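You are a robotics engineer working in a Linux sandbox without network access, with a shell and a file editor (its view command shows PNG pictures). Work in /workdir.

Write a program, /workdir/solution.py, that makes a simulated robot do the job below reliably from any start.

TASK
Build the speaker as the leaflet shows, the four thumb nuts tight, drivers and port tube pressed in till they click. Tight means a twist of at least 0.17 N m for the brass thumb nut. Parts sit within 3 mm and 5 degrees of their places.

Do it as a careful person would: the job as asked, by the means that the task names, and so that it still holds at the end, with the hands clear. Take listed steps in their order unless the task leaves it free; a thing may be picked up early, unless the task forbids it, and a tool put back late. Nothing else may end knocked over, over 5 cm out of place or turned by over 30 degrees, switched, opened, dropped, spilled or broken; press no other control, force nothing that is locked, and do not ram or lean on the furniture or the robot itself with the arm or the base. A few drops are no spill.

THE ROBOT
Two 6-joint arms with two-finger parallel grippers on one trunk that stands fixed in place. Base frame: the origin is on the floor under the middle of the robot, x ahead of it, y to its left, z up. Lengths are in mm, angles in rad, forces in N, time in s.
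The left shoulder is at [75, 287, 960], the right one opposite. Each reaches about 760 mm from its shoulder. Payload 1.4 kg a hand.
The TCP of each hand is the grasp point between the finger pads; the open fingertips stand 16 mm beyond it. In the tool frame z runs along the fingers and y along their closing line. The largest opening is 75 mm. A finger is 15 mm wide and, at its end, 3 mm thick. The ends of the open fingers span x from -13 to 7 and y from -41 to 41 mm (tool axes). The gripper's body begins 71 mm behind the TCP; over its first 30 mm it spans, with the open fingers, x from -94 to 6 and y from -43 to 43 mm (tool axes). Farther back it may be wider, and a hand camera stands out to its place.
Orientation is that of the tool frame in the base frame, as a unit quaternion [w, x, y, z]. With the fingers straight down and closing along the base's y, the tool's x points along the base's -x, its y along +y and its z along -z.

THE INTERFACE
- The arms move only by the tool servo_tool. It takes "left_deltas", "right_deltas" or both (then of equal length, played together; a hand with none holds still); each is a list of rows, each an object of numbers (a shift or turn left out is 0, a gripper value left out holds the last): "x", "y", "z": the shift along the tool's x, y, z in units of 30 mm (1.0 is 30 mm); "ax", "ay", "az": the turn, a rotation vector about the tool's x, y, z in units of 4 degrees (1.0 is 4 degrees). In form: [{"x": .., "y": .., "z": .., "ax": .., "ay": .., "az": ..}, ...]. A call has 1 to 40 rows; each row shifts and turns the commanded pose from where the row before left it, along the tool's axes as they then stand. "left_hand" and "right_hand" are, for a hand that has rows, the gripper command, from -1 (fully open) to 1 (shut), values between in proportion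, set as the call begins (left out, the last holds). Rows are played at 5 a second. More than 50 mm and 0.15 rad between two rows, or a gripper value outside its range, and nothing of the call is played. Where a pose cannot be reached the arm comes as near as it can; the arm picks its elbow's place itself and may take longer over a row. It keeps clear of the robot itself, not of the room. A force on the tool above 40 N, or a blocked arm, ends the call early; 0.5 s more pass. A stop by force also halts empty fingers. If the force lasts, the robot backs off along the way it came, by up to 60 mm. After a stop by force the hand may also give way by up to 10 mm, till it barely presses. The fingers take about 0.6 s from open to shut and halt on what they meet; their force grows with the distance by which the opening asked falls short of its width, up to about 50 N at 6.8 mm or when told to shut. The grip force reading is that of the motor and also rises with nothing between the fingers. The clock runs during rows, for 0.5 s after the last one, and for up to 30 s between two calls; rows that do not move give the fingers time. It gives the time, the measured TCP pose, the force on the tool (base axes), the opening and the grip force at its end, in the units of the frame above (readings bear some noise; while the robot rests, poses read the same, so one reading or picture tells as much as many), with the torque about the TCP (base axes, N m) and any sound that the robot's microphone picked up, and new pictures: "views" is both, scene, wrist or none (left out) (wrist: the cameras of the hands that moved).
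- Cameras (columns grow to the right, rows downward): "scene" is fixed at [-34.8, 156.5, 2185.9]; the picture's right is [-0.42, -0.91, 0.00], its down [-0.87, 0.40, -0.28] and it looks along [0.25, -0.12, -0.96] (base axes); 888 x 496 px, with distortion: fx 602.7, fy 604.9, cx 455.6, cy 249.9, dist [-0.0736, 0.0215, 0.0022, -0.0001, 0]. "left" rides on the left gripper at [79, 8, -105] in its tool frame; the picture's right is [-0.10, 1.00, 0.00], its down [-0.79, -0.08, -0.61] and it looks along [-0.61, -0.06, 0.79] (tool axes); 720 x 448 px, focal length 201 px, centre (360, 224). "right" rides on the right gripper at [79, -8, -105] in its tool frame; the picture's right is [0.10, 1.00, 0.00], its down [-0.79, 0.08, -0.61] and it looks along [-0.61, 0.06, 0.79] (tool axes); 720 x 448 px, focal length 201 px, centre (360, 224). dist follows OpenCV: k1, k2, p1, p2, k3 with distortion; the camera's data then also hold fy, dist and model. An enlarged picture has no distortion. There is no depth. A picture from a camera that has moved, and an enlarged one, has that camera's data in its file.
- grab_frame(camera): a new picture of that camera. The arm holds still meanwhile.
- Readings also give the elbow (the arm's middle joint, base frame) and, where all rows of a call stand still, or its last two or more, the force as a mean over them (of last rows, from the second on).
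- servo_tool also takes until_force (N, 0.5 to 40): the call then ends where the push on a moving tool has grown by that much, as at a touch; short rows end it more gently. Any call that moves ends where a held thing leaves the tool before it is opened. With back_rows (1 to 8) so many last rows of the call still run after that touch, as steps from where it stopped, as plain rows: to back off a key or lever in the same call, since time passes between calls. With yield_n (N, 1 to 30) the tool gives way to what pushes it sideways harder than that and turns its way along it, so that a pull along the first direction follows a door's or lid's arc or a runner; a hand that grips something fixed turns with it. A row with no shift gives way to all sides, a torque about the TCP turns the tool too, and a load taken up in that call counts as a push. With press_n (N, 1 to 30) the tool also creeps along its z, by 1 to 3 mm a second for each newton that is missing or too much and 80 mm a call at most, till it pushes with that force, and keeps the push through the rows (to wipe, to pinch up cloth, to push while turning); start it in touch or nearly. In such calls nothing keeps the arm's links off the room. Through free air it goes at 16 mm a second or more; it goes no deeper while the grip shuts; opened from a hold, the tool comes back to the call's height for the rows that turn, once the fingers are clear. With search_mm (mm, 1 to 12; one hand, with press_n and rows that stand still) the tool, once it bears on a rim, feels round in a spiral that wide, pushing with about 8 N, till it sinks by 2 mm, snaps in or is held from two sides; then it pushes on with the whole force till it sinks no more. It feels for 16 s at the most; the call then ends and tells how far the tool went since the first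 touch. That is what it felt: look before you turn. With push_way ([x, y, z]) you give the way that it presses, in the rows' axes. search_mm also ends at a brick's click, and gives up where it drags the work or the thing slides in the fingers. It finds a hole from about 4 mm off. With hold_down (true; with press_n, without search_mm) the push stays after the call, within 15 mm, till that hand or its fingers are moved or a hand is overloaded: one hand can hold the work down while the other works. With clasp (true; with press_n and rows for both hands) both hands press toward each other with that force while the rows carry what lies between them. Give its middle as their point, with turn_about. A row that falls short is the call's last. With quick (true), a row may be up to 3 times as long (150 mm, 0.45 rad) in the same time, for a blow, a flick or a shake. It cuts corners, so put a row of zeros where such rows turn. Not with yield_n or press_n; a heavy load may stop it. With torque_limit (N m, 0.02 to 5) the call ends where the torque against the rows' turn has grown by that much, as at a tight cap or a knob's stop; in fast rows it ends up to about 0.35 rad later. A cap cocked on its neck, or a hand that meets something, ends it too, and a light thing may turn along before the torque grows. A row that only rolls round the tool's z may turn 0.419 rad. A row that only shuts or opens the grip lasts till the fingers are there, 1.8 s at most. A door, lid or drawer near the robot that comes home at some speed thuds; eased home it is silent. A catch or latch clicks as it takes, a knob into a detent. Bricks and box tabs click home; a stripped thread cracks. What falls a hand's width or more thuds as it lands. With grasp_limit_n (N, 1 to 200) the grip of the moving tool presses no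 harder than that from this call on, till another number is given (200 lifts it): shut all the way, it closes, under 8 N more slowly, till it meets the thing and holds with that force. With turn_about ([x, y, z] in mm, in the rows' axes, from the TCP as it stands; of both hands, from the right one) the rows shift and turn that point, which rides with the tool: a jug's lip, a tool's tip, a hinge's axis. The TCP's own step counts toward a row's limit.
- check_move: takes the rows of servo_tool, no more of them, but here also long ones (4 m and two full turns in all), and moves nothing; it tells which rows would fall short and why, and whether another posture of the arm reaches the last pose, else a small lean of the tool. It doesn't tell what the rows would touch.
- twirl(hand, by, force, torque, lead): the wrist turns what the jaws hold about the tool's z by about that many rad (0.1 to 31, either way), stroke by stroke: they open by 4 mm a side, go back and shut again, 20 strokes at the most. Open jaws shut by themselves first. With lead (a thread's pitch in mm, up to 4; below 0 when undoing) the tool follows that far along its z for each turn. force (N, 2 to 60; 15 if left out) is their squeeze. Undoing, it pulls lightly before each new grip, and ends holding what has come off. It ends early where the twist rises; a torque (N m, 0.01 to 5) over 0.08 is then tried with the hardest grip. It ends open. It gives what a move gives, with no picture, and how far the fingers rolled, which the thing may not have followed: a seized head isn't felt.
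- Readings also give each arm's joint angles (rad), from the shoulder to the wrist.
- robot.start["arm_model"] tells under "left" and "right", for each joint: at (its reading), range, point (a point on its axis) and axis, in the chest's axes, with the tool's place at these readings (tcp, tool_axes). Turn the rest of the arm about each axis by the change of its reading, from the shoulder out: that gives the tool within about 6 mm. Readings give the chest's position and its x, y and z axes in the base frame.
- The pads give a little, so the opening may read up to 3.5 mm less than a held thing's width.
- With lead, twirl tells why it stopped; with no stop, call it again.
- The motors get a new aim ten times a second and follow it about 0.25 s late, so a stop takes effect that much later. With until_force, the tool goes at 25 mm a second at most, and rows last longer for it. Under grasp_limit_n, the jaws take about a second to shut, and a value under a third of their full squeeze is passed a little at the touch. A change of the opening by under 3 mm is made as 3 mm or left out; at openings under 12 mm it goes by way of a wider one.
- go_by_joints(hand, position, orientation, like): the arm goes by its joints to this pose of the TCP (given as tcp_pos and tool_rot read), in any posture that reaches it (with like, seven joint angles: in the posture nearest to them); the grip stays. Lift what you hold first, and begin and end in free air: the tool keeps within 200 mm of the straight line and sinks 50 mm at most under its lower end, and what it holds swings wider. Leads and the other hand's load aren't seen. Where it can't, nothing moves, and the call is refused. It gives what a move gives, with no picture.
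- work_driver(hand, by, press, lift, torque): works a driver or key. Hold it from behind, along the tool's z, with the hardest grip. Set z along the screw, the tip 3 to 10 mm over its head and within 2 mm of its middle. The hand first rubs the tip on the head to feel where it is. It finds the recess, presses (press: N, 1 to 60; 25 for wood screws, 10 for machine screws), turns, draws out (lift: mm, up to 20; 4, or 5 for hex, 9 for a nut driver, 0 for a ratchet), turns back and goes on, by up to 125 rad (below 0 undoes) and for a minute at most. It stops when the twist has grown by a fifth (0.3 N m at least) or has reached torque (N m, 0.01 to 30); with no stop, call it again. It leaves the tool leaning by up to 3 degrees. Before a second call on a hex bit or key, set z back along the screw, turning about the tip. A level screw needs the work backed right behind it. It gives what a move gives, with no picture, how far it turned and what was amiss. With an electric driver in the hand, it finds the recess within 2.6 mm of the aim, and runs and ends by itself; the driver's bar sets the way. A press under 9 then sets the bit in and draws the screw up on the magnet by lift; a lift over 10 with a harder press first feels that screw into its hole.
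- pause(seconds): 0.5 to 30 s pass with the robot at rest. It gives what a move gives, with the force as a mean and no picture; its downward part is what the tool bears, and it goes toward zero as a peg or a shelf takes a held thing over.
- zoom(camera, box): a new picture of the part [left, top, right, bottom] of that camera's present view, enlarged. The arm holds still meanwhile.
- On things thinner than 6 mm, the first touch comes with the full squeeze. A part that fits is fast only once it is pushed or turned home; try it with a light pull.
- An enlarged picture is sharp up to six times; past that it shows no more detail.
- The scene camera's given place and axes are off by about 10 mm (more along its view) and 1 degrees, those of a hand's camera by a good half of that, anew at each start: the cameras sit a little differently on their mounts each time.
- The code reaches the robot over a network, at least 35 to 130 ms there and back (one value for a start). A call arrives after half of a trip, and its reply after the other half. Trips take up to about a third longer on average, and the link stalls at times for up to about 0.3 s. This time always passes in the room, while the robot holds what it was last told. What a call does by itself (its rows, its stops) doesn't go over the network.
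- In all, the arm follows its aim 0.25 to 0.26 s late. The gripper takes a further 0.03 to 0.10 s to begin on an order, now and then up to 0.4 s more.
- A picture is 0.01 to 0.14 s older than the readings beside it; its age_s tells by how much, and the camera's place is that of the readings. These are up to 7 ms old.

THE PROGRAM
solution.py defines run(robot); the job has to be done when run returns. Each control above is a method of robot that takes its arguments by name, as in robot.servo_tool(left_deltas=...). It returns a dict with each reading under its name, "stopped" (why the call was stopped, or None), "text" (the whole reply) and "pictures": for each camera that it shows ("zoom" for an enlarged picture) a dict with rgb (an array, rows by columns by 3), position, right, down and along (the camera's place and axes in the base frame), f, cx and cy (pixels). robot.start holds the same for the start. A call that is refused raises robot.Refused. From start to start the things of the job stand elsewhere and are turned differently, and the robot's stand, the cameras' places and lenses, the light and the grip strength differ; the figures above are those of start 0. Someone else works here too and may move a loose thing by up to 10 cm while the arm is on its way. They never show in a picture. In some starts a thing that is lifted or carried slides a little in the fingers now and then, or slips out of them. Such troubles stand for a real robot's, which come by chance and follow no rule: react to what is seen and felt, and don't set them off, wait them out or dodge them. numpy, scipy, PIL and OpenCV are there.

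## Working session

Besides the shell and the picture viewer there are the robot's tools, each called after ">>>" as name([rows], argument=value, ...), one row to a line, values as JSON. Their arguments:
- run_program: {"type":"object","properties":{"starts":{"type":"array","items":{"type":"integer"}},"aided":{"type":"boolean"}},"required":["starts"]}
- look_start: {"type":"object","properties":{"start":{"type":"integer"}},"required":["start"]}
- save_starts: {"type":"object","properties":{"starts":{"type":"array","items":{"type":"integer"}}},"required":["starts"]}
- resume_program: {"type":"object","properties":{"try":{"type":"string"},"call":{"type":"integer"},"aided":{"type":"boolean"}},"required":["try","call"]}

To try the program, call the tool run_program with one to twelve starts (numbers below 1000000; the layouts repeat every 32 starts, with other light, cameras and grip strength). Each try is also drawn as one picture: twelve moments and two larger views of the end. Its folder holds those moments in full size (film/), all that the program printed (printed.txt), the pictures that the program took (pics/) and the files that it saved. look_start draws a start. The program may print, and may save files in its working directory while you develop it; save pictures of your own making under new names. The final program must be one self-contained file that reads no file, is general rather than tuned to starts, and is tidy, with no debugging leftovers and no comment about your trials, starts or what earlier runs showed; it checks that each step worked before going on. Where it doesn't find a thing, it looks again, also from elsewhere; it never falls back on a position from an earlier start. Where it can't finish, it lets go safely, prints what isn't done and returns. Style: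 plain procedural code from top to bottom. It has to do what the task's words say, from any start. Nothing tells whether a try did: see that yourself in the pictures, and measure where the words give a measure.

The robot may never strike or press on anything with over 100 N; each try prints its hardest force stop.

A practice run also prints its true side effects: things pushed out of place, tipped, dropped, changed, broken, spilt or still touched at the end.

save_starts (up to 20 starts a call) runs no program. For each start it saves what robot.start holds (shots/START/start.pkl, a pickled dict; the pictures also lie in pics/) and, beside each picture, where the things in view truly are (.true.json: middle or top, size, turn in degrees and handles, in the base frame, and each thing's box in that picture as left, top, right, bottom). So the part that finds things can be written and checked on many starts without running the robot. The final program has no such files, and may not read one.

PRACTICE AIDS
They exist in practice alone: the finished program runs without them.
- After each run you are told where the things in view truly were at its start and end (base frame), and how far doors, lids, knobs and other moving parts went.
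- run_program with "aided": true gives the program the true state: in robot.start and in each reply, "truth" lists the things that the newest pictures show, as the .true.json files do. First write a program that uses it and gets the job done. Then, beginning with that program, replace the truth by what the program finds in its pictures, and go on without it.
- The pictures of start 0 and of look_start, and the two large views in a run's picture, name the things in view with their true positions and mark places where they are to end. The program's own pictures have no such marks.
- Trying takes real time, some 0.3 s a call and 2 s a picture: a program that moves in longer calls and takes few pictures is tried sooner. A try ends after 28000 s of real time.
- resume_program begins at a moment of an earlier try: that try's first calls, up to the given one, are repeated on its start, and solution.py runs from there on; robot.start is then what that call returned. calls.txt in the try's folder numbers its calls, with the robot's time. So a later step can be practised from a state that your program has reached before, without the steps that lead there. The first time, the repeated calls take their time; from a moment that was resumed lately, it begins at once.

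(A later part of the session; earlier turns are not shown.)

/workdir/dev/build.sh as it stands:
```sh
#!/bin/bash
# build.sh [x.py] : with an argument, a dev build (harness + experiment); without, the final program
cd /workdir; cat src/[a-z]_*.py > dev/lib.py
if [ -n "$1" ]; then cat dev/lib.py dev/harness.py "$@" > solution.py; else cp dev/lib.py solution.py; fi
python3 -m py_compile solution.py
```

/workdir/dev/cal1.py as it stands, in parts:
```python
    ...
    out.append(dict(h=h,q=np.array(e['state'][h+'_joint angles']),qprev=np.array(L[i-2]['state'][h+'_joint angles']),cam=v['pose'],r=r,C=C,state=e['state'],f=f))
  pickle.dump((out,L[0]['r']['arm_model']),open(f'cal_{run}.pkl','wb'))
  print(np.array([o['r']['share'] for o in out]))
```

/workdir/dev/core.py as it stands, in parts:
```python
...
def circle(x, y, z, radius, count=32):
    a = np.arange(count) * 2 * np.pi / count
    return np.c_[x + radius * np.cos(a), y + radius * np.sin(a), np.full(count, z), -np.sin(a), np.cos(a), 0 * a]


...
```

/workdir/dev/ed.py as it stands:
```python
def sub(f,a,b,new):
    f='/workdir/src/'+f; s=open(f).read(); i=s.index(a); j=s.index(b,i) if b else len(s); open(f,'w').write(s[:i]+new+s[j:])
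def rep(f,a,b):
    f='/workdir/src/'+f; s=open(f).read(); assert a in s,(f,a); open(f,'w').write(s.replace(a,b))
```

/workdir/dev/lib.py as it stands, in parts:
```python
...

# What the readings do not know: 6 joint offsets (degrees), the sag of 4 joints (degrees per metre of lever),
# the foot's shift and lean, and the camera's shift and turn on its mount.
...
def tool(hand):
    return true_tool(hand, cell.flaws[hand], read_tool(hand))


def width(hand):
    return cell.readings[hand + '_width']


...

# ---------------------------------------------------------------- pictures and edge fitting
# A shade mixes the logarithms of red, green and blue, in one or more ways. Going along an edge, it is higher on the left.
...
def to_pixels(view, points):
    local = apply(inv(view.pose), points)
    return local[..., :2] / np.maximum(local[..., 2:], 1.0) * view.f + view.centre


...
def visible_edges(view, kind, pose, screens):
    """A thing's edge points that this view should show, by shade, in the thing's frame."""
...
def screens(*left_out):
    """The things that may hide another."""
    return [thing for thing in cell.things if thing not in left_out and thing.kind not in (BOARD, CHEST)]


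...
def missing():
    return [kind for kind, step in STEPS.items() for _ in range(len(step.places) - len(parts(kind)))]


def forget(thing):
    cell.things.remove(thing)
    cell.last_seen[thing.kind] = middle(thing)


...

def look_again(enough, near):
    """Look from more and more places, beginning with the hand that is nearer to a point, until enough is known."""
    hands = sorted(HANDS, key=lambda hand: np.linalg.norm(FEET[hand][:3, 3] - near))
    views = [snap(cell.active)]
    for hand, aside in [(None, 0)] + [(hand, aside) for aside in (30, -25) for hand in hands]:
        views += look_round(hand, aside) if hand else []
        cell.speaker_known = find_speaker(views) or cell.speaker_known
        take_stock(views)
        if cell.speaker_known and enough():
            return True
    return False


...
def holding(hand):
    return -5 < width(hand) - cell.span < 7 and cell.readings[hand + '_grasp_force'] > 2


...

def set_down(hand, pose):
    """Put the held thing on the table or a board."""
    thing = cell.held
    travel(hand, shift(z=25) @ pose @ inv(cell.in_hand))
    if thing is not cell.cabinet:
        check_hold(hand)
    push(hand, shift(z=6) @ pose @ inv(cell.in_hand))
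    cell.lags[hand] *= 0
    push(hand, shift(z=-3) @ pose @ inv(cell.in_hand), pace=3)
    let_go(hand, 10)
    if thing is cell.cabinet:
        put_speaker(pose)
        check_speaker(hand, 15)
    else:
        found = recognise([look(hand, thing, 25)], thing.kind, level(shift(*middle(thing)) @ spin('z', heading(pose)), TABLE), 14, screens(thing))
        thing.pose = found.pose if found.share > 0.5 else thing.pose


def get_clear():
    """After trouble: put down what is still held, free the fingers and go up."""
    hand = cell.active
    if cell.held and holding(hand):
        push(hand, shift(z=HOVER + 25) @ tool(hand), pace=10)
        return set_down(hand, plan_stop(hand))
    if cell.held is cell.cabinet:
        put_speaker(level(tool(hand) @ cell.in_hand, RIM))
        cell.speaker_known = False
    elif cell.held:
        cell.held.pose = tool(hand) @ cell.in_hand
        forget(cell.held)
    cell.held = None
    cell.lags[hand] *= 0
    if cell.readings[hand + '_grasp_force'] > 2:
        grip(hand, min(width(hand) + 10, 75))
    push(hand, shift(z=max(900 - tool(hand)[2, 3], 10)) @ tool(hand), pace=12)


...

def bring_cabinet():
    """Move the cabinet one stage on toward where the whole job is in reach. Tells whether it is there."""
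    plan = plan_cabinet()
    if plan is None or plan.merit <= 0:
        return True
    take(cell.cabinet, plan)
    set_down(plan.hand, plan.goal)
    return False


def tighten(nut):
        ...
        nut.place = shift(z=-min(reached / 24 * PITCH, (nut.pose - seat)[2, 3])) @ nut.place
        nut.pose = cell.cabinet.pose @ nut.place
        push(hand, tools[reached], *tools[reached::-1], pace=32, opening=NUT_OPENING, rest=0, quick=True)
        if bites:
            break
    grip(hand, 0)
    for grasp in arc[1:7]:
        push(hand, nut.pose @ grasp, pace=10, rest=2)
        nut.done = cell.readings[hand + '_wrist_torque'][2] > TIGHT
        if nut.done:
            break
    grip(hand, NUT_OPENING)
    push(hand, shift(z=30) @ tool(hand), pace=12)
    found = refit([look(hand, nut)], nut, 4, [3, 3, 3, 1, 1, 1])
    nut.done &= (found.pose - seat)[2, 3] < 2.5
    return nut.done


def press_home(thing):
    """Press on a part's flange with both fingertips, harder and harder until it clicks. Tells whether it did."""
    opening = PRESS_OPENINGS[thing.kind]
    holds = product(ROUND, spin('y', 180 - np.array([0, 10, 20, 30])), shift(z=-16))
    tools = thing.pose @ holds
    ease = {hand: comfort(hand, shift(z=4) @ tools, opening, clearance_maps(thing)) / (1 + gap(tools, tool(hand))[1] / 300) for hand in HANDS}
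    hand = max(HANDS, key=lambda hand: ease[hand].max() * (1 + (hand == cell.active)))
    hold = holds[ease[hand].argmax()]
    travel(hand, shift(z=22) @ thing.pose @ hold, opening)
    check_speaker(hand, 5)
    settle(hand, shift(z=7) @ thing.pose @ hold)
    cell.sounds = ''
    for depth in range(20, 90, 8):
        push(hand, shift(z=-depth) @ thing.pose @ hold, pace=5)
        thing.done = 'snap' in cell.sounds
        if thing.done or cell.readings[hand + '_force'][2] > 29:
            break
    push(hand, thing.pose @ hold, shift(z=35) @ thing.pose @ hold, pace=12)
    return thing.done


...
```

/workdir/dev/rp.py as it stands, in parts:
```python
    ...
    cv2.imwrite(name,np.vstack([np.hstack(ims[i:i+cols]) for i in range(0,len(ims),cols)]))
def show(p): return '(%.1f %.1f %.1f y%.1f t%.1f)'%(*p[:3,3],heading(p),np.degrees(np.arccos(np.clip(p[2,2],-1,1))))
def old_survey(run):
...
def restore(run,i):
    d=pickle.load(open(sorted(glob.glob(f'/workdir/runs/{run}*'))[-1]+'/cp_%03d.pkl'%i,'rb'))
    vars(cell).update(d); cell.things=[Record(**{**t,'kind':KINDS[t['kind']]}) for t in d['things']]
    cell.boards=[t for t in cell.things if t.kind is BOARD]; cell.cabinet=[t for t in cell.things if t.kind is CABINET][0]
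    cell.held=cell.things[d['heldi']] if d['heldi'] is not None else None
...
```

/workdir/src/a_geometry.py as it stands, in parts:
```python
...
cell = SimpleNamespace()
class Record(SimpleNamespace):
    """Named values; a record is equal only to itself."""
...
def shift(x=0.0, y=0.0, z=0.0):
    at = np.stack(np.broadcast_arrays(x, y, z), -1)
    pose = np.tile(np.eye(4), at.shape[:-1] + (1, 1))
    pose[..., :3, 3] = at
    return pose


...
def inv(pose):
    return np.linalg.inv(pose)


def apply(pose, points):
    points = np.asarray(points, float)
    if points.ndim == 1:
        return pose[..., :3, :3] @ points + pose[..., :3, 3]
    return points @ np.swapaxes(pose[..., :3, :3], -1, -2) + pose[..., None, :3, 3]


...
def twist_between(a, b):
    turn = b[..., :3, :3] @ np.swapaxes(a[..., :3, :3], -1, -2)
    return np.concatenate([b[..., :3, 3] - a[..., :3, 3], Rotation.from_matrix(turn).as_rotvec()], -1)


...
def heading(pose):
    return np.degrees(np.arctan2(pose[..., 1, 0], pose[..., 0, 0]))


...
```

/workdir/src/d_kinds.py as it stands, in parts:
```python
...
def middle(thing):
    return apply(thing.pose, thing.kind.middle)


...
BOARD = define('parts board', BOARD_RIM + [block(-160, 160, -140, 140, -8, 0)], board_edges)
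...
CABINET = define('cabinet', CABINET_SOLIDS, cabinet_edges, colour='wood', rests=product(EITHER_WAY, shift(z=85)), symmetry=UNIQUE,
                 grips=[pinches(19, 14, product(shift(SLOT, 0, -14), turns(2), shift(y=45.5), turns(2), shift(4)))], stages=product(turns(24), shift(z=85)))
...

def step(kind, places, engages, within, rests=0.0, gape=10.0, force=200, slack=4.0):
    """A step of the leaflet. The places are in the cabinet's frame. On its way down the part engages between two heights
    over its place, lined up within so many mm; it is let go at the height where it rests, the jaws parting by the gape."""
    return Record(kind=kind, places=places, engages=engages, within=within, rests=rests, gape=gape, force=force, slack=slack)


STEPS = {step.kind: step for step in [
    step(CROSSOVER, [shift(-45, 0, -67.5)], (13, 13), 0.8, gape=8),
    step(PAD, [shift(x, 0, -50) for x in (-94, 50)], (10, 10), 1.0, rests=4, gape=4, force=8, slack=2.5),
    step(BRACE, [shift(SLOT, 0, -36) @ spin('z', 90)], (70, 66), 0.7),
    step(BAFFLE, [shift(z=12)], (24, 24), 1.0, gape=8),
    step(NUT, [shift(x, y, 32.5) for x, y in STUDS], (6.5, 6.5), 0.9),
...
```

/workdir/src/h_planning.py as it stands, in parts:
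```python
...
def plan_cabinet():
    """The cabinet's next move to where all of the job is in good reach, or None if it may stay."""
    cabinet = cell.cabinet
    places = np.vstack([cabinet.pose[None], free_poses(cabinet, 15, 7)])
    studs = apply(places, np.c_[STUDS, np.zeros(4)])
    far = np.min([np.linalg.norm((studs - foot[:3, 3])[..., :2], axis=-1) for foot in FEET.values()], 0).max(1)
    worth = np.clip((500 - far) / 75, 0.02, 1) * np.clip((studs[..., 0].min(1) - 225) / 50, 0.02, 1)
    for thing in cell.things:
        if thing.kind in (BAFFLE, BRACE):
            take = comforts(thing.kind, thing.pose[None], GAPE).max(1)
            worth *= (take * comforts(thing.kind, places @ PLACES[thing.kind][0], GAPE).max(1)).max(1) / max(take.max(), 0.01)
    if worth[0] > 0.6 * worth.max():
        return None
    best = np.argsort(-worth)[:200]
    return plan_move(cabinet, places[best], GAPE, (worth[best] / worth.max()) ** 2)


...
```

```bash
cd /workdir/dev; python3 - <<'E'
from ed import *
rep('h_planning.py','places @ PLACES[thing.kind][0]','places @ STEPS[thing.kind].places[0]')
rep('d_kinds.py','def step(kind, places','def leaflet_step(kind, places')
s=open('/workdir/src/d_kinds.py').read().replace('    step(','    leaflet_step(');open('/workdir/src/d_kinds.py','w').write(s)
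E
cat > harness.py <<'E'


# ======== dev harness (not in the final program)
import pickle, sys, time, traceback, io
np.set_printoptions(precision=2, suppress=True, linewidth=200)
LOG=[]; NOTE=open('note.txt','w'); T0=time.time()
def note(*a): _print('%.0f #%d'%(cell.readings['time_s'],len(LOG)-1),*a,file=NOTE,flush=True)
_print=print
def print(*a):
    note('PRINT',*a); _print('#%d'%(len(LOG)-1),*[str(x)[:70] for x in a])
_call=call
def call(name, **kw):
    r=_call(name,**kw)
    LOG.append(dict(name=name,kw=kw,r={k:v for k,v in r.items() if k!='pictures'},state={k:v for k,v in cell.readings.items() if k not in('pictures','truth','arm_model')},
        pics={c:{k:v for k,v in p.items() if k!='rgb'} for c,p in (r.get('pictures') or {}).items()},flaws={h:f.copy() for h,f in cell.flaws.items()},
        world=freeze() if name=='zoom' else None))
    if r.get('stopped'): note('STOP',name,r['stopped'])
    if r.get('heard'): note('HEARD',r['heard'])
    return r
def dev_start(robot):
    r=robot.start
    LOG.append(dict(name='start',kw=None,r={k:v for k,v in r.items() if k!='pictures'},state={k:v for k,v in r.items() if k!='pictures'},pics={c:{k:v for k,v in p.items() if k!='rgb'} for c,p in (r.get('pictures') or {}).items()}))
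def dev_save(): pickle.dump(LOG,open('log.pkl','wb'))
def show(p): return '(%.1f %.1f %.1f y%.1f t%.1f)'%(*p[:3,3],heading(p),np.degrees(np.arccos(np.clip(abs(p[2,2]),-1,1))))
def diff(a,b):
    t=twist_between(a,b); return '[%.1f %.1f %.1f|%.1f %.1f %.1f]'%(*t[:3],*np.degrees(t[3:]))
def dev_draw(view,things,tag):
    im=np.ascontiguousarray((np.exp(view.log)-12).clip(0,255).astype('uint8')[:,:,::-1])
    cv2.drawContours(im,cv2.findContours(view.free,cv2.RETR_LIST,cv2.CHAIN_APPROX_NONE)[0],-1,(160,60,0),1)
    for t,pose in things:
        for name,ed in visible_edges(view,t.kind,pose,screens(t)):
            for q in to_pixels(view,apply(pose,ed[:,:3])): cv2.circle(im,(int((q[0]-.5)*16),int((q[1]-.5)*16)),16,(0,255,0),-1,cv2.LINE_AA,4)
    cv2.putText(im,'%d %s'%(len(LOG)-1,tag),(5,20),0,0.6,(255,255,0),2); cv2.imwrite('ov_%03d.jpg'%(len(LOG)-1),im)
_refit,_snap=refit,snap
def snap(*a,**k):
    cell.view=_snap(*a,**k); return cell.view
def refit(views,thing,*a,**k):
    f=_refit(views,thing,*a,**k)
    if len(views)==1 and views[0] is cell.view:
        note('  refit',thing.kind.name,'%.2f n%d'%(f.share,f.count),diff(thing.pose,f.pose)); dev_draw(views[0],[(thing,f.pose)],'%.2f'%f.share)
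    return f
_off=off_place
def off_place(h,place):
    r=_off(h,place); note('  off %.1f %.1f'%r,diff(place,inv(cell.cabinet.pose)@tool(h)@cell.in_hand),'F',np.round(cell.readings[h+'_force']),'w',width(h)); return r
def status(h,goal=None,tag=''):
    r=cell.readings; note(tag,'F',np.round(r[h+'_force'],1),'T',np.round(r[h+'_wrist_torque'],2),'w',r[h+'_width'],'g',r[h+'_grasp_force'],diff(goal,tool(h)) if goal is not None else '')
KINDS={k.name:k for k in list(globals().values()) if isinstance(k,Record) and hasattr(k,'solids')}
def freeze():
    d={k:v for k,v in vars(cell).items() if k not in ('robot','things','boards','cabinet','held','view','lenses','readings','last_seen')}
    d['lenses']={h:{k:v for k,v in l.items() if k!='rgb'} for h,l in cell.lenses.items()}
    d['readings']={k:v for k,v in cell.readings.items() if k not in('pictures','truth','arm_model','text')}
    d['last_seen']={k.name:v for k,v in getattr(cell,'last_seen',{}).items()}
    d['things']=[{**vars(t),'kind':t.kind.name} for t in cell.things]; d['heldi']=cell.things.index(cell.held) if cell.held else None
    return pickle.dumps(d)
def checkpoint(tag):
    open('cp_%03d.pkl'%(len(LOG)-1),'wb').write(freeze()); note('CHECKPOINT',tag,'real %d cpu %d'%(time.time()-T0,time.process_time()))
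def restore(robot,d):
    vars(cell).update(d); cell.robot=robot; cell.things=[Record(**{**t,'kind':KINDS[t['kind']]}) for t in d['things']]
    cell.last_seen={KINDS[k]:v for k,v in d['last_seen'].items()}
    cell.boards=[t for t in cell.things if t.kind is BOARD]; cell.cabinet=[t for t in cell.things if t.kind is CABINET][0]
    cell.held=cell.things[d['heldi']] if d['heldi'] is not None else None
def _trace(name,before=None,after=None):
    fn=globals()[name]
    def g(*a,**k):
        if before: before(*a,**k)
        r=fn(*a,**k)
        if after: after(r,*a,**k)
        return r
    globals()[name]=g
def _things(*a):
    for t in cell.things[1:]: note('   ',t.kind.name,show(shift(*middle(t)-t.pose[:3,3])@t.pose),'' if t.place is None else 'placed')
_trace('survey',after=_things)
_trace('look_again',lambda *a:note('LOOK AGAIN'),lambda r,*a:note('missing',[k.name for k in missing()]))
_trace('get_clear',lambda:status(cell.active,tag='GET CLEAR'))
_trace('bring_cabinet',lambda:checkpoint('cabinet'))
_trace('fill',lambda s,p:checkpoint('fill '+s.kind.name))
_trace('tighten',lambda n:checkpoint('tighten'),lambda r,n:note('tight',r))
_trace('press_home',lambda n:checkpoint('press '+n.kind.name),lambda r,n:note('pressed',r))
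_trace('take',lambda t,p,*a:note('TAKE',t.kind.name,show(t.pose),p.hand,'span',p.span,show(t.pose@p.relabel@p.grasp),'merit %.2f'%p.merit,'final' if p.final else 'stop',show(p.goal)),
       lambda r,t,p,*a:status(p.hand,tag='  taken'))
_trace('set_down',lambda h,p:note('SET DOWN',show(p)))
_trace('let_go',lambda h,*a:status(h,tag='  let go'))
_survey=survey
def dev_resume(robot):
    import base64; restore(robot,pickle.loads(base64.b64decode(RESUME))); LOG.extend([LOG[0]]*RESUME_AT)
if 'RESUME' in globals():
    start_up=dev_resume
    def survey(): pass
_run=run
def run(robot):
    dev_start(robot)
    try: _run(robot)
    except Exception: _print(traceback.format_exc()[-900:])
    finally: dev_save(); _print('t %d real %d calls %d'%(cell.readings['time_s'],time.time()-T0,len(LOG)))
E
echo "" > x0.py; ./build.sh dev/x0.py; (OMP_NUM_THREADS=1 python3 plansim.py $(seq 0 15) > /tmp/p0.txt 2>&1 &  OMP_NUM_THREADS=1 python3 plansim.py $(seq 16 31) > /tmp/p1.txt 2>&1; wait); cat /tmp/p0.txt /tmp/p1.txt
```

```text
 0 [l7 0.91>(321 78 -90)] CRl21(7) PAl14(3)l7(9) BRl7(9) BAl7(9) NUr7(9)r29(5)r7(9)r37(4) r32 r32 l32 l33 WOr29(5)r7(9) TWr15(7) TUr37(2) 4s
 1 [r7 0.99>(316 -23 -90)] CRl14(6) PAl7(3)l7(9) BRl7(9) BAl7(9) NUr7(9)r7(9)r7(9)r22(6) r32 l32 r33 l32 WOr7(9)r7(9) TWr7(8) TUr37(2) 5s
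 2 [l7 0.86>(372 95 -105)] CRl7(7) PAl7(3)l7(9) BRl7(9) BAl14(8) NUr7(9)r45(3)r7(9)r45(2) r32 l33 r32 l32 WOr37(4)r7(8) TWr29(5) TUr12>r45(4) 6s
 3 [l7 0.98>(325 56 -90)] CRl14(6) PAl7(3)l7(9) BRl7(9) BAl14(8) NUr7(9)r29(5)r7(9)r0>l22(6) l33 r32 r33 l33 WOr22(6)r7(9) TWr15(8) TUr4>r45(4) 6s
 4 [r7 0.91>(328 34 -90)] CRl21(7) PAl14(3)l6(9) BRl7(9) BAl7(9) NUr7(7)r22(6)r7(9)r29(5) r32 l33 l32 r32 WOr14(7)r7(9) TWr7(9) TUr37(2) 5s
 5 [r7 0.81>(355 -92 105)] CRl21(3) PAr21(2)l7(9) BRl6(8) BAl0(7) NUr7(9)r7(9)r7(9)r0>r44(3) l32 r33 l32 r33 WOr14(7)r7(9) TWr7(9) TUr19>r45(4) 7s
 6 [l14 0.81>(393 6 -75)] CRl21(7) PAl7(3)l14(8) BRl7(9) BAl7(9) NUl7>r7(9)l7(9)r7(9)r0>l44(3) l32 l32 r32 r12 WOr7(7)r29(5) TWr7(8) TUr4>r45(4) 10s
 7 [r14 0.83>(320 -15 -90)] CRl14(6) PAl7(3)l7(9) BRl7(9) BAl7(9) NUr7(9)r7(8)r7(9)r14(6) r32 l32 r33 l32 WOr7(8)r7(9) TWr7(9) TUr37(2) 5s
 8  CRl7>l21(6) PA!!!!(0)l7(9) BRl14(8) BAl21(7) NUr22(7)l45(3)r22(6)r9>l45(3) l32 XX XX l32 WOr29>l29(5)r29(5) TWl22(7) TUr45(4) 8s
 9 [r7 0.99>(343 -62 -75)] CRl21(7) PAl7(3)l6(8) BRl7(9) BAl14(8) NUr14(8)r7(8)r15(8)r29(5) r32 l32 r33 l32 WOr7(9)r7(9) TWr22(7) TUr4>r45(4) 4s
10 [r0 0.91>(390 -107 -75)] CRl14(6) PAl14(3)l0>r7(9) BRl14(6) BAl42(3) NUr7(8)r30(2)r7(9)r7(8) r32 l32 l32 r32 WOr7(9)r7(9) TWr7(9) TUr4>r45(4) 7s
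11 [r27 0.58>(409 28 -90)] CRl21(6) PAl7(3)l7(9) BRl7(9) BAl27(5) NUr7(9)r29(5)r7(9)r45(2) l32 r32 r32 l32 WOr37(4)r22(7) TWr22(6) TUr4>r45(3) 5s
Traceback (most recent call last):
  File "/workdir/dev/plansim.py", line 24, in <module>
    p,t=max(plans,key=lambda e:e[0].merit); t.pose=p.goal
        ~~~^^^^^^^^^^^^^^^^^^^^^^^^^^^^^^^
ValueError: max() iterable argument is empty
16 [l7 0.91>(326 -22 -90)] CRl14(6) PAl14(3)l7(9) BRl7(9) BAl7(9) NUr7(9)r7(8)r7(9)r22(6) l32 r32 l32 r32 WOr7(9)r7(9) TWr7(9) TUr19>r45(4) 5s
17  CRl21(7) PAl7(3)l14(6) BRl7(9) BAl7(8) NUr7(8)r7(8)r7(9)r22(5) r32 l32 r32 l32 WOr7(7)r7(9) TWr7(9) TUr2>r45(4) 2s
18 [l7 0.99>(325 73 -90)] CRl21(7) PAl0(3)l6(9) BRl7(9) BAl7(9) NUl0(5)r29(5)r7(9)r37(4) l33 r32 r32 l32 WOr29(5)r7(9) TWr22(7) TUr12>r45(4) 5s
19 [r21 0.62>(365 28 -90)] CRl14(6) PAl7(3)l7(9) BRl7(9) BAl21(7) NUr7(9)r29(5)r7(9)r37(4) l33 r32 l32 r33 WOr37(4)r7(9) TWr37(3) TUr37(2) 4s
20 [l7 0.96>(318 32 -90)] CRl14(6) PAl14(3)l7(9) BRl7(9) BAl7(9) NUr7(9)r22(6)r7(9)r29(5) l32 r32 r33 l32 WOr7(7)r7(9) TWr7(9) TUr4>r45(4) 5s
21 [r7 0.99>(373 -107 150)] CRr14(6) PAr14(3)l7(9) BRl14(7) BAl34(4) NUr7(9)r7(8)r7(9)r7(9) r7 r28 r32 l32 WOr7(9)r7(9) TWr7(9) TUr2>r45(4) 4s
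22 [l7 0.97>(429 75 -90)] CRl21(7) PAl7(3)l7(9) BRl7(9) BAl14(8) NUr7(8)r45(3)r7(9)r7>l7(9) r5 l32 l32 r31 WOr37(4)r22(7) TWl7(9) TUr9>r45(4) 6s
23 [r7 0.98>(399 -77 -75)] CRl21(7) PAl7(3)l7>r7(9) BRl6(6) BAl27(5) NUr7(9)r7(9)r29(5)!!!!(0) r33 r31 l32 l33 WOr29(5)r7(9) TWr7(9) TUr19>r45(4) 8s
24 [r27 0.62>(415 -69 -90)] CRl14(6) PAl7(3)l34(4) BRl21(5) BAl34(5) NUr7(9)r7(8)r29(4)r29(5) r31 l32 l8 r32 WOr22(6)r45(3) TWr7(9) TUr19>r45(4) 4s
25 [r14 0.82>(414 3 -90)] CRl14(2) PAl7(3)l14(8) BRl7(8) BAl27(5) NUr7(9)r45(1)r7(9)r45(0) l32 l32 r32 r33 WOr29(5)r22(7) TWr7(7) TUr12>r45(4) 6s
26 [r7 0.98>(315 -77 -90)] CRl7>l14(6) PAl7(3)l14(7) BRl7(9) BAl14(8) NUr7(9)r7(9)r7(9)!!!!(0) r32 l32 l32 r33 WOr22(7)r7(9) TWr7(9) TUr2>r45(4) 11s
27 [r7 0.98>(326 -61 -90)] CRl21(5) PAl7(3)l14(8) BRl7(9) BAl14(8) NUr7(9)r7(9)r7(9)r29(2) r32 l32 l32 r33 WOr7(8)r7(9) TWr7(9) TUr2>r45(4) 6s
28 [l7 0.99>(324 88 -90)] CRl7>l21(7) PAl7(3)l7(9) BRl7(9) BAl7(8) NUr7(9)r37(4)r22(5)r37(3) r32 l33 r32 l33 WOr29(5)r7(9) TWr22(7) TUr37(2) 6s
29 [l7 0.98>(376 153 -135)] CRl14(6) PAl14(3)l7(9) BRl7(9) BAl7(9) NUr7(9)l7(7)r7(9)!!!!(0) l32 l32 l32 l33 WOl7(9)r22(6) TWl22(6) TUr44>l7(9) 11s
30 [l7 0.97>(355 23 -75)] CRl21(7) PAl0(3)l7(9) BRl7(9) BAl7(9) NUr7(9)r7(7)r7(9)r29(5) l33 r31 l32 r32 WOl7(8)r7(9) TWr7(8) TUr2>r45(4) 4s
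31 [l7 0.98>(328 69 -90)] CRl7>l21(7) PAl7(3)l7(9) BRl7(9) BAl14(8) NUr29(5)r29(5)r7(9)r37(4) l32 r32 l33 r32 WOr22(6)r7(9) TWr15(8) TUr37(2) 6s
```

```bash
cd /workdir; dev/build.sh dev/x0.py
```

```text
(no output)
```

>>> run_program(starts=[17,0])

```text
start 17: the program ran to its end; ended at 190 s after 93 calls; force stops 0; side effects: none; picture: runs/027_start17/film.png
truly, at the start (base frame, mm): speaker cabinet middle [379.0, -23.0, 794.0], turned -79.0 degrees; crossover middle [402.0, 231.0, 768.0], turned -119.0 degrees; window brace middle [401.0, 381.0, 782.0], turned -90.0 degrees; damping pad middle [320.0, 309.0, 768.0], turned -102.0 degrees; damping pad middle [320.0, 236.0, 768.0], turned 0.0 degrees; speaker baffle middle [518.0, 295.0, 768.0], turned -90.0 degrees; woofer middle [554.0, -257.0, 768.0], turned 34.0 degrees; woofer middle [505.0, -367.0, 768.0], turned -102.0 degrees; tweeter middle [456.0, -297.0, 761.0], turned -86.0 degrees; port tube middle [358.0, -393.0, 765.0], turned -8.0 degrees; brass thumb nut middle [533.0, -150.0, 747.0], turned 40.0 degrees; brass thumb nut middle [367.0, -278.0, 755.0], turned -13.0 degrees; brass thumb nut middle [300.0, -290.0, 755.0], turned 170.0 degrees; brass thumb nut middle [574.0, -443.0, 755.0], turned 83.0 degrees; cabinet parts board middle [430.0, 295.0, 753.0], turned -90.0 degrees; purple plug middle [552.0, 464.0, 747.0], turned -90.0 degrees
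truly, at the end (base frame, mm): speaker cabinet middle [379.0, -23.0, 794.0], turned -79.0 degrees; crossover middle [371.0, 12.0, 769.0], turned -78.0 degrees; window brace middle [401.0, 381.0, 782.0], turned -90.0 degrees; damping pad middle [320.0, 309.0, 768.0], turned -102.0 degrees; damping pad middle [361.0, 60.0, 775.0], turned -78.0 degrees; speaker baffle middle [518.0, 295.0, 768.0], turned -90.0 degrees; woofer middle [554.0, -257.0, 768.0], turned 34.0 degrees; woofer middle [505.0, -367.0, 768.0], turned -102.0 degrees; tweeter middle [456.0, -297.0, 761.0], turned -86.0 degrees; port tube middle [358.0, -393.0, 765.0], turned -8.0 degrees; brass thumb nut middle [533.0, -150.0, 747.0], turned 40.0 degrees; brass thumb nut middle [367.0, -278.0, 755.0], turned -13.0 degrees; brass thumb nut middle [300.0, -290.0, 755.0], turned 170.0 degrees; brass thumb nut middle [574.0, -443.0, 755.0], turned 83.0 degrees; cabinet parts board middle [431.0, 295.0, 753.0], turned -90.0 degrees; driver parts board middle [445.0, -362.0, 746.0], turned -90.0 degrees
#69 the damping pad is off its place; trying again
#71 no way was found to bring a damping pad to its place; trying again
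#73 no way was found to bring a damping pad to its place; trying again
#75 no way was found to bring a damping pad to its place; trying again
#77 no way was found to bring a damping pad to its place; trying again
#79 no way was found to bring a damping pad to its place; trying again
#81 no way was found to bring a damping pad to its place; trying again
#83 no way was found to bring a damping pad to its place; trying again
#85 no way was found to bring a damping pad to its place; trying again
#87 no way was found to bring a damping pad to its place; trying again
#89 no way was found to bring a damping pad to its place; trying again
#91 no way was found to bring a damping pad to its place; trying again
#91 Giving up: it did not work in 12 attempts
#93 Not done: damping pad, damping pad, window brace, baffle, thumb nut, t
t 190 real 181 calls 94

start 0: the program ran to its end; ended at 1353 s after 772 calls; force stops 0; side effects: none; picture: runs/027_start0/film.png
truly, at the start (base frame, mm): speaker cabinet middle [454.0, 78.0, 794.0], turned -23.0 degrees; crossover middle [404.0, 330.0, 770.0], turned -93.0 degrees; window brace middle [410.0, 450.0, 782.0], turned -93.0 degrees; damping pad middle [304.0, 425.0, 768.0], turned -1.0 degrees; damping pad middle [333.0, 296.0, 768.0], turned -48.0 degrees; speaker baffle middle [524.0, 359.0, 768.0], turned -93.0 degrees; woofer middle [582.0, -135.0, 768.0], turned 2.0 degrees; woofer middle [354.0, -269.0, 768.0], turned -169.0 degrees; tweeter middle [392.0, -106.0, 761.0], turned -171.0 degrees; port tube middle [560.0, -326.0, 765.0], turned 170.0 degrees; brass thumb nut middle [493.0, -85.0, 755.0], turned 40.0 degrees; brass thumb nut middle [510.0, -184.0, 755.0], turned 102.0 degrees;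 brass thumb nut middle [384.0, -332.0, 755.0], turned -133.0 degrees; brass thumb nut middle [445.0, -208.0, 755.0], turned -19.0 degrees; driver parts board middle [445.0, -212.0, 746.0], turned -90.0 degrees; cabinet parts board middle [436.0, 363.0, 753.0], turned -93.0 degrees
truly, at the end (base frame, mm): speaker cabinet middle [397.0, 93.0, 794.0], turned -152.0 degrees; crossover middle [429.0, 111.0, 769.0], turned -152.0 degrees; window brace middle [392.0, 90.0, 789.0], turned 118.0 degrees; damping pad middle [345.0, 67.0, 775.0], turned -152.0 degrees; damping pad middle [472.0, 134.0, 775.0], turned -152.0 degrees; speaker baffle middle [390.0, 89.0, 831.0], turned -152.0 degrees; woofer middle [582.0, -135.0, 768.0], turned 2.0 degrees; woofer middle [354.0, -269.0, 768.0], turned -169.0 degrees; tweeter middle [392.0, -106.0, 761.0], turned -171.0 degrees; port tube middle [560.0, -324.0, 765.0], turned 122.0 degrees; brass thumb nut middle [300.0, -4.0, 844.0], turned -65.0 degrees; brass thumb nut middle [480.0, 184.0, 850.0], turned 87.0 degrees; brass thumb nut middle [518.0, 113.0, 846.0], turned 94.0 degrees; brass thumb nut middle [262.0, 66.0, 844.0], turned -97.0 degrees; cabinet parts board middle [436.0, 363.0, 753.0], turned -93.0 degrees
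#36 stopped in row 6 (left hand): the held thing left the tool; the comman
#207 the window brace does not go in; trying again
#342 the thumb nut is not where it was; trying again
#750 a thumb nut is out of reach; trying again
#752 a thumb nut is out of reach; trying again
#754 a thumb nut is out of reach; trying again
#756 a thumb nut is out of reach; trying again
#758 a thumb nut is out of reach; trying again
#760 a thumb nut is out of reach; trying again
#762 a thumb nut is out of reach; trying again
#764 a thumb nut is out of reach; trying again
#766 a thumb nut is out of reach; trying again
#768 a thumb nut is out of reach; trying again
#770 a thumb nut is out of reach; trying again
#770 Giving up: it did not work in 12 attempts
#772 Not done: thumb nut, thumb nut, woofer, woofer, tweeter, port tube
t 1352 real 1518 calls 773
```

```bash
cd /workdir; cut -c1-190 runs/027_start17/note.txt | head -90
```

```text
72 #30     parts board (418.7 307.3 746.0 y1.3 t0.0) 
72 #30     parts board (453.6 -349.2 746.0 y1.7 t0.0) 
72 #30     cabinet (376.7 -12.6 794.5 y-76.8 t0.0) placed
72 #30     baffle (505.2 308.7 768.0 y-88.7 t0.0) 
72 #30     leaflet (732.1 -27.8 870.3 y5.9 t2.3) 
72 #30     window brace (386.8 390.8 782.1 y91.3 t0.5) 
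72 #30     crossover (392.0 242.1 768.2 y-116.4 t6.9) 
72 #30     damping pad (307.6 317.2 768.6 y79.9 t1.9) 
72 #30     damping pad (310.4 244.5 767.8 y1.6 t0.8) 
72 #30     thumb nut (372.9 -266.6 755.9 y2.8 t2.1) 
72 #30     thumb nut (535.4 -134.2 744.5 y11.8 t5.7) 
72 #30     thumb nut (306.0 -281.4 755.0 y-6.6 t3.3) 
72 #30     thumb nut (584.1 -424.8 756.8 y2.3 t2.5) 
72 #30     woofer (558.6 -240.2 767.5 y6.5 t1.2) 
72 #30     woofer (513.1 -351.7 768.1 y-6.0 t1.8) 
72 #30     tweeter (462.0 -283.4 760.9 y-4.8 t2.0) 
72 #30     port tube (367.7 -381.3 765.7 y168.6 t84.2) 
72 #30 CHECKPOINT cabinet real 61 cpu 14
72 #30 CHECKPOINT fill crossover real 62 cpu 15
72 #30 TAKE crossover (392.1 243.5 756.4 y-116.4 t6.9) left span 24 (388.0 242.0 784.6 y151.5 t19.4) merit 0.67 final (368.3 23.4 757.5 y-76.8 t0.0)
96 #33   refit crossover 0.82 n159 [-0.7 -0.2 -1.0|2.2 0.8 -0.2]
102 #36   taken F [ 0.1 -0.3 -1.4] T [ 0.01 -0.05 -0.04] w 22.8 g 49.6 
107 #38   refit cabinet 0.91 n462 [0.6 -0.5 0.2|-0.1 0.3 0.0]
107 #39   refit crossover 0.75 n112 [0.0 0.0 -0.7|-0.1 1.7 -0.1]
110 #41   refit cabinet 0.88 n254 [-0.6 -0.4 -0.3|0.1 0.1 0.1]
110 #41   off 1.1 16.5 [-0.2 1.0 16.4|0.3 0.1 0.1] F [-0.  1. -0.] w 22.8
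113 #43   refit cabinet 0.88 n254 [0.5 0.4 -0.0|0.0 0.1 0.1]
113 #43   off 0.7 16.8 [0.3 -0.6 16.8|-0.0 0.1 0.1] F [0. 0. 0.] w 22.8
114 #44   off 0.6 7.9 [-0.2 -0.5 7.9|0.1 0.1 0.1] F [ 1. -1. -1.] w 22.8
116 #45   off 0.4 -0.1 [0.1 0.2 -0.1|0.1 0.2 0.1] F [-0.  1.  2.] w 22.8
116 #45   let go F [-0.4  1.   2.5] T [-0.09  0.03 -0.01] w 22.8 g 50.1 
120 #49   refit cabinet 0.90 n464 [0.0 0.6 0.8|-0.1 -0.2 -0.1]
120 #50   refit crossover 0.75 n78 [-0.2 -0.5 0.2|0.1 -0.5 0.1]
120 #50 CHECKPOINT fill damping pad real 100 cpu 16
120 #50 TAKE damping pad (310.4 244.5 767.8 y1.6 t0.8) left span 54 (308.6 244.2 795.7 y-178.5 t7.7) merit 0.39 final (357.3 71.0 779.6 y-76.7 t0.3)
125 #52   refit damping pad 0.77 n138 [-0.7 0.1 -0.0|-0.5 1.3 -0.2]
132 #55   taken F [ 0.7 -0.8 -1.5] T [ 0.04 -0.03  0.02] w 53.5 g 9.7 
137 #57   refit cabinet 0.83 n404 [0.1 -0.2 -0.9|0.1 -0.1 0.0]
137 #58   refit damping pad 0.65 n91 [-0.3 0.4 -0.9|-0.3 0.0 0.3]
140 #60   refit cabinet 0.81 n231 [-0.2 -0.3 -0.7|0.1 0.1 0.0]
140 #60   off 1.4 15.2 [1.2 -0.5 15.2|-0.2 -0.2 0.0] F [-0. -0.  1.] w 53.5
143 #62   refit cabinet 0.81 n227 [0.0 0.1 0.2|0.0 -0.0 -0.1]
143 #62   off 0.8 13.7 [0.1 -0.7 13.7|0.1 -0.1 0.1] F [0. 0. 1.] w 53.5
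145 #63   off 0.2 3.4 [0.2 -0.0 3.4|0.0 0.0 0.1] F [1. 0. 1.] w 53.5
146 #64   off 0.2 3.5 [0.1 -0.1 3.5|0.0 0.0 0.1] F [ 1. -0.  1.] w 53.5
146 #64   let go F [ 0.6 -0.2  0.6] T [ 0.    0.02 -0.01] w 53.5 g 8.7 
150 #68   refit cabinet 0.76 n351 [0.0 -0.1 0.6|-0.1 -0.1 -0.0]
150 #69   refit damping pad 0.75 n135 [-0.3 -2.2 1.2|-6.5 -3.6 0.8]
150 #69 PRINT the damping pad is off its place; trying again
150 #69 GET CLEAR F [-0.2 -0.1 -0.9] T [-0.02 -0.01  0.03] w 57.6 g 0.0 
151 #70 LOOK AGAIN
151 #71   refit damping pad 0.79 n140 [-1.3 1.0 0.1|5.4 2.2 -0.0]
151 #71 missing []
151 #71 CHECKPOINT fill damping pad real 129 cpu 17
151 #71 PRINT no way was found to bring a damping pad to its place; trying again
151 #71 GET CLEAR F [-0.7  0.5 -0.2] T [-0.01  0.   -0.01] w 57.6 g 0.0 
154 #72 LOOK AGAIN
154 #73   refit damping pad 0.66 n116 [-1.1 0.7 0.0|4.2 2.3 0.3]
154 #73 missing []
154 #73 CHECKPOINT fill damping pad real 133 cpu 19
154 #73 PRINT no way was found to bring a damping pad to its place; trying again
154 #73 GET CLEAR F [-1.  -0.1 -0.1] T [ 0.    0.   -0.02] w 57.6 g 0.0 
157 #74 LOOK AGAIN
157 #75   refit damping pad 0.62 n111 [-1.3 0.7 0.9|2.3 0.5 -0.2]
157 #75 missing []
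157 #75 CHECKPOINT fill damping pad real 139 cpu 21
157 #75 PRINT no way was found to bring a damping pad to its place; trying again
157 #75 GET CLEAR F [-0.9  0.4  0.2] T [-0.02  0.   -0.01] w 57.6 g 0.1 
160 #76 LOOK AGAIN
160 #77   refit damping pad 0.70 n124 [-1.2 1.2 0.3|4.6 1.6 -0.7]
160 #77 missing []
160 #77 CHECKPOINT fill damping pad real 143 cpu 23
160 #77 PRINT no way was found to bring a damping pad to its place; trying again
160 #77 GET CLEAR F [-0.6  2.  -0.4] T [-0.01 -0.01 -0.01] w 57.6 g 0.1 
163 #78 LOOK AGAIN
163 #79   refit damping pad 0.69 n124 [-1.1 1.6 0.9|4.9 1.2 0.2]
163 #79 missing []
163 #79 CHECKPOINT fill damping pad real 148 cpu 25
163 #79 PRINT no way was found to bring a damping pad to its place; trying again
163 #79 GET CLEAR F [-1.5  0.4 -0.2] T [-0.01 -0.01  0.  ] w 57.6 g 0.1 
166 #80 LOOK AGAIN
166 #81   refit damping pad 0.71 n127 [-1.1 1.6 -0.2|5.1 1.3 -1.1]
166 #81 missing []
166 #81 CHECKPOINT fill damping pad real 152 cpu 27
166 #81 PRINT no way was found to bring a damping pad to its place; trying again
166 #81 GET CLEAR F [-2.3  2.2 -1.2] T [ 0.   -0.03 -0.01] w 57.6 g 0.1 
169 #82 LOOK AGAIN
169 #83   refit damping pad 0.75 n127 [-0.9 -0.8 -2.6|0.3 1.3 -1.1]
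169 #83 missing []
169 #83 CHECKPOINT fill damping pad real 156 cpu 29
```

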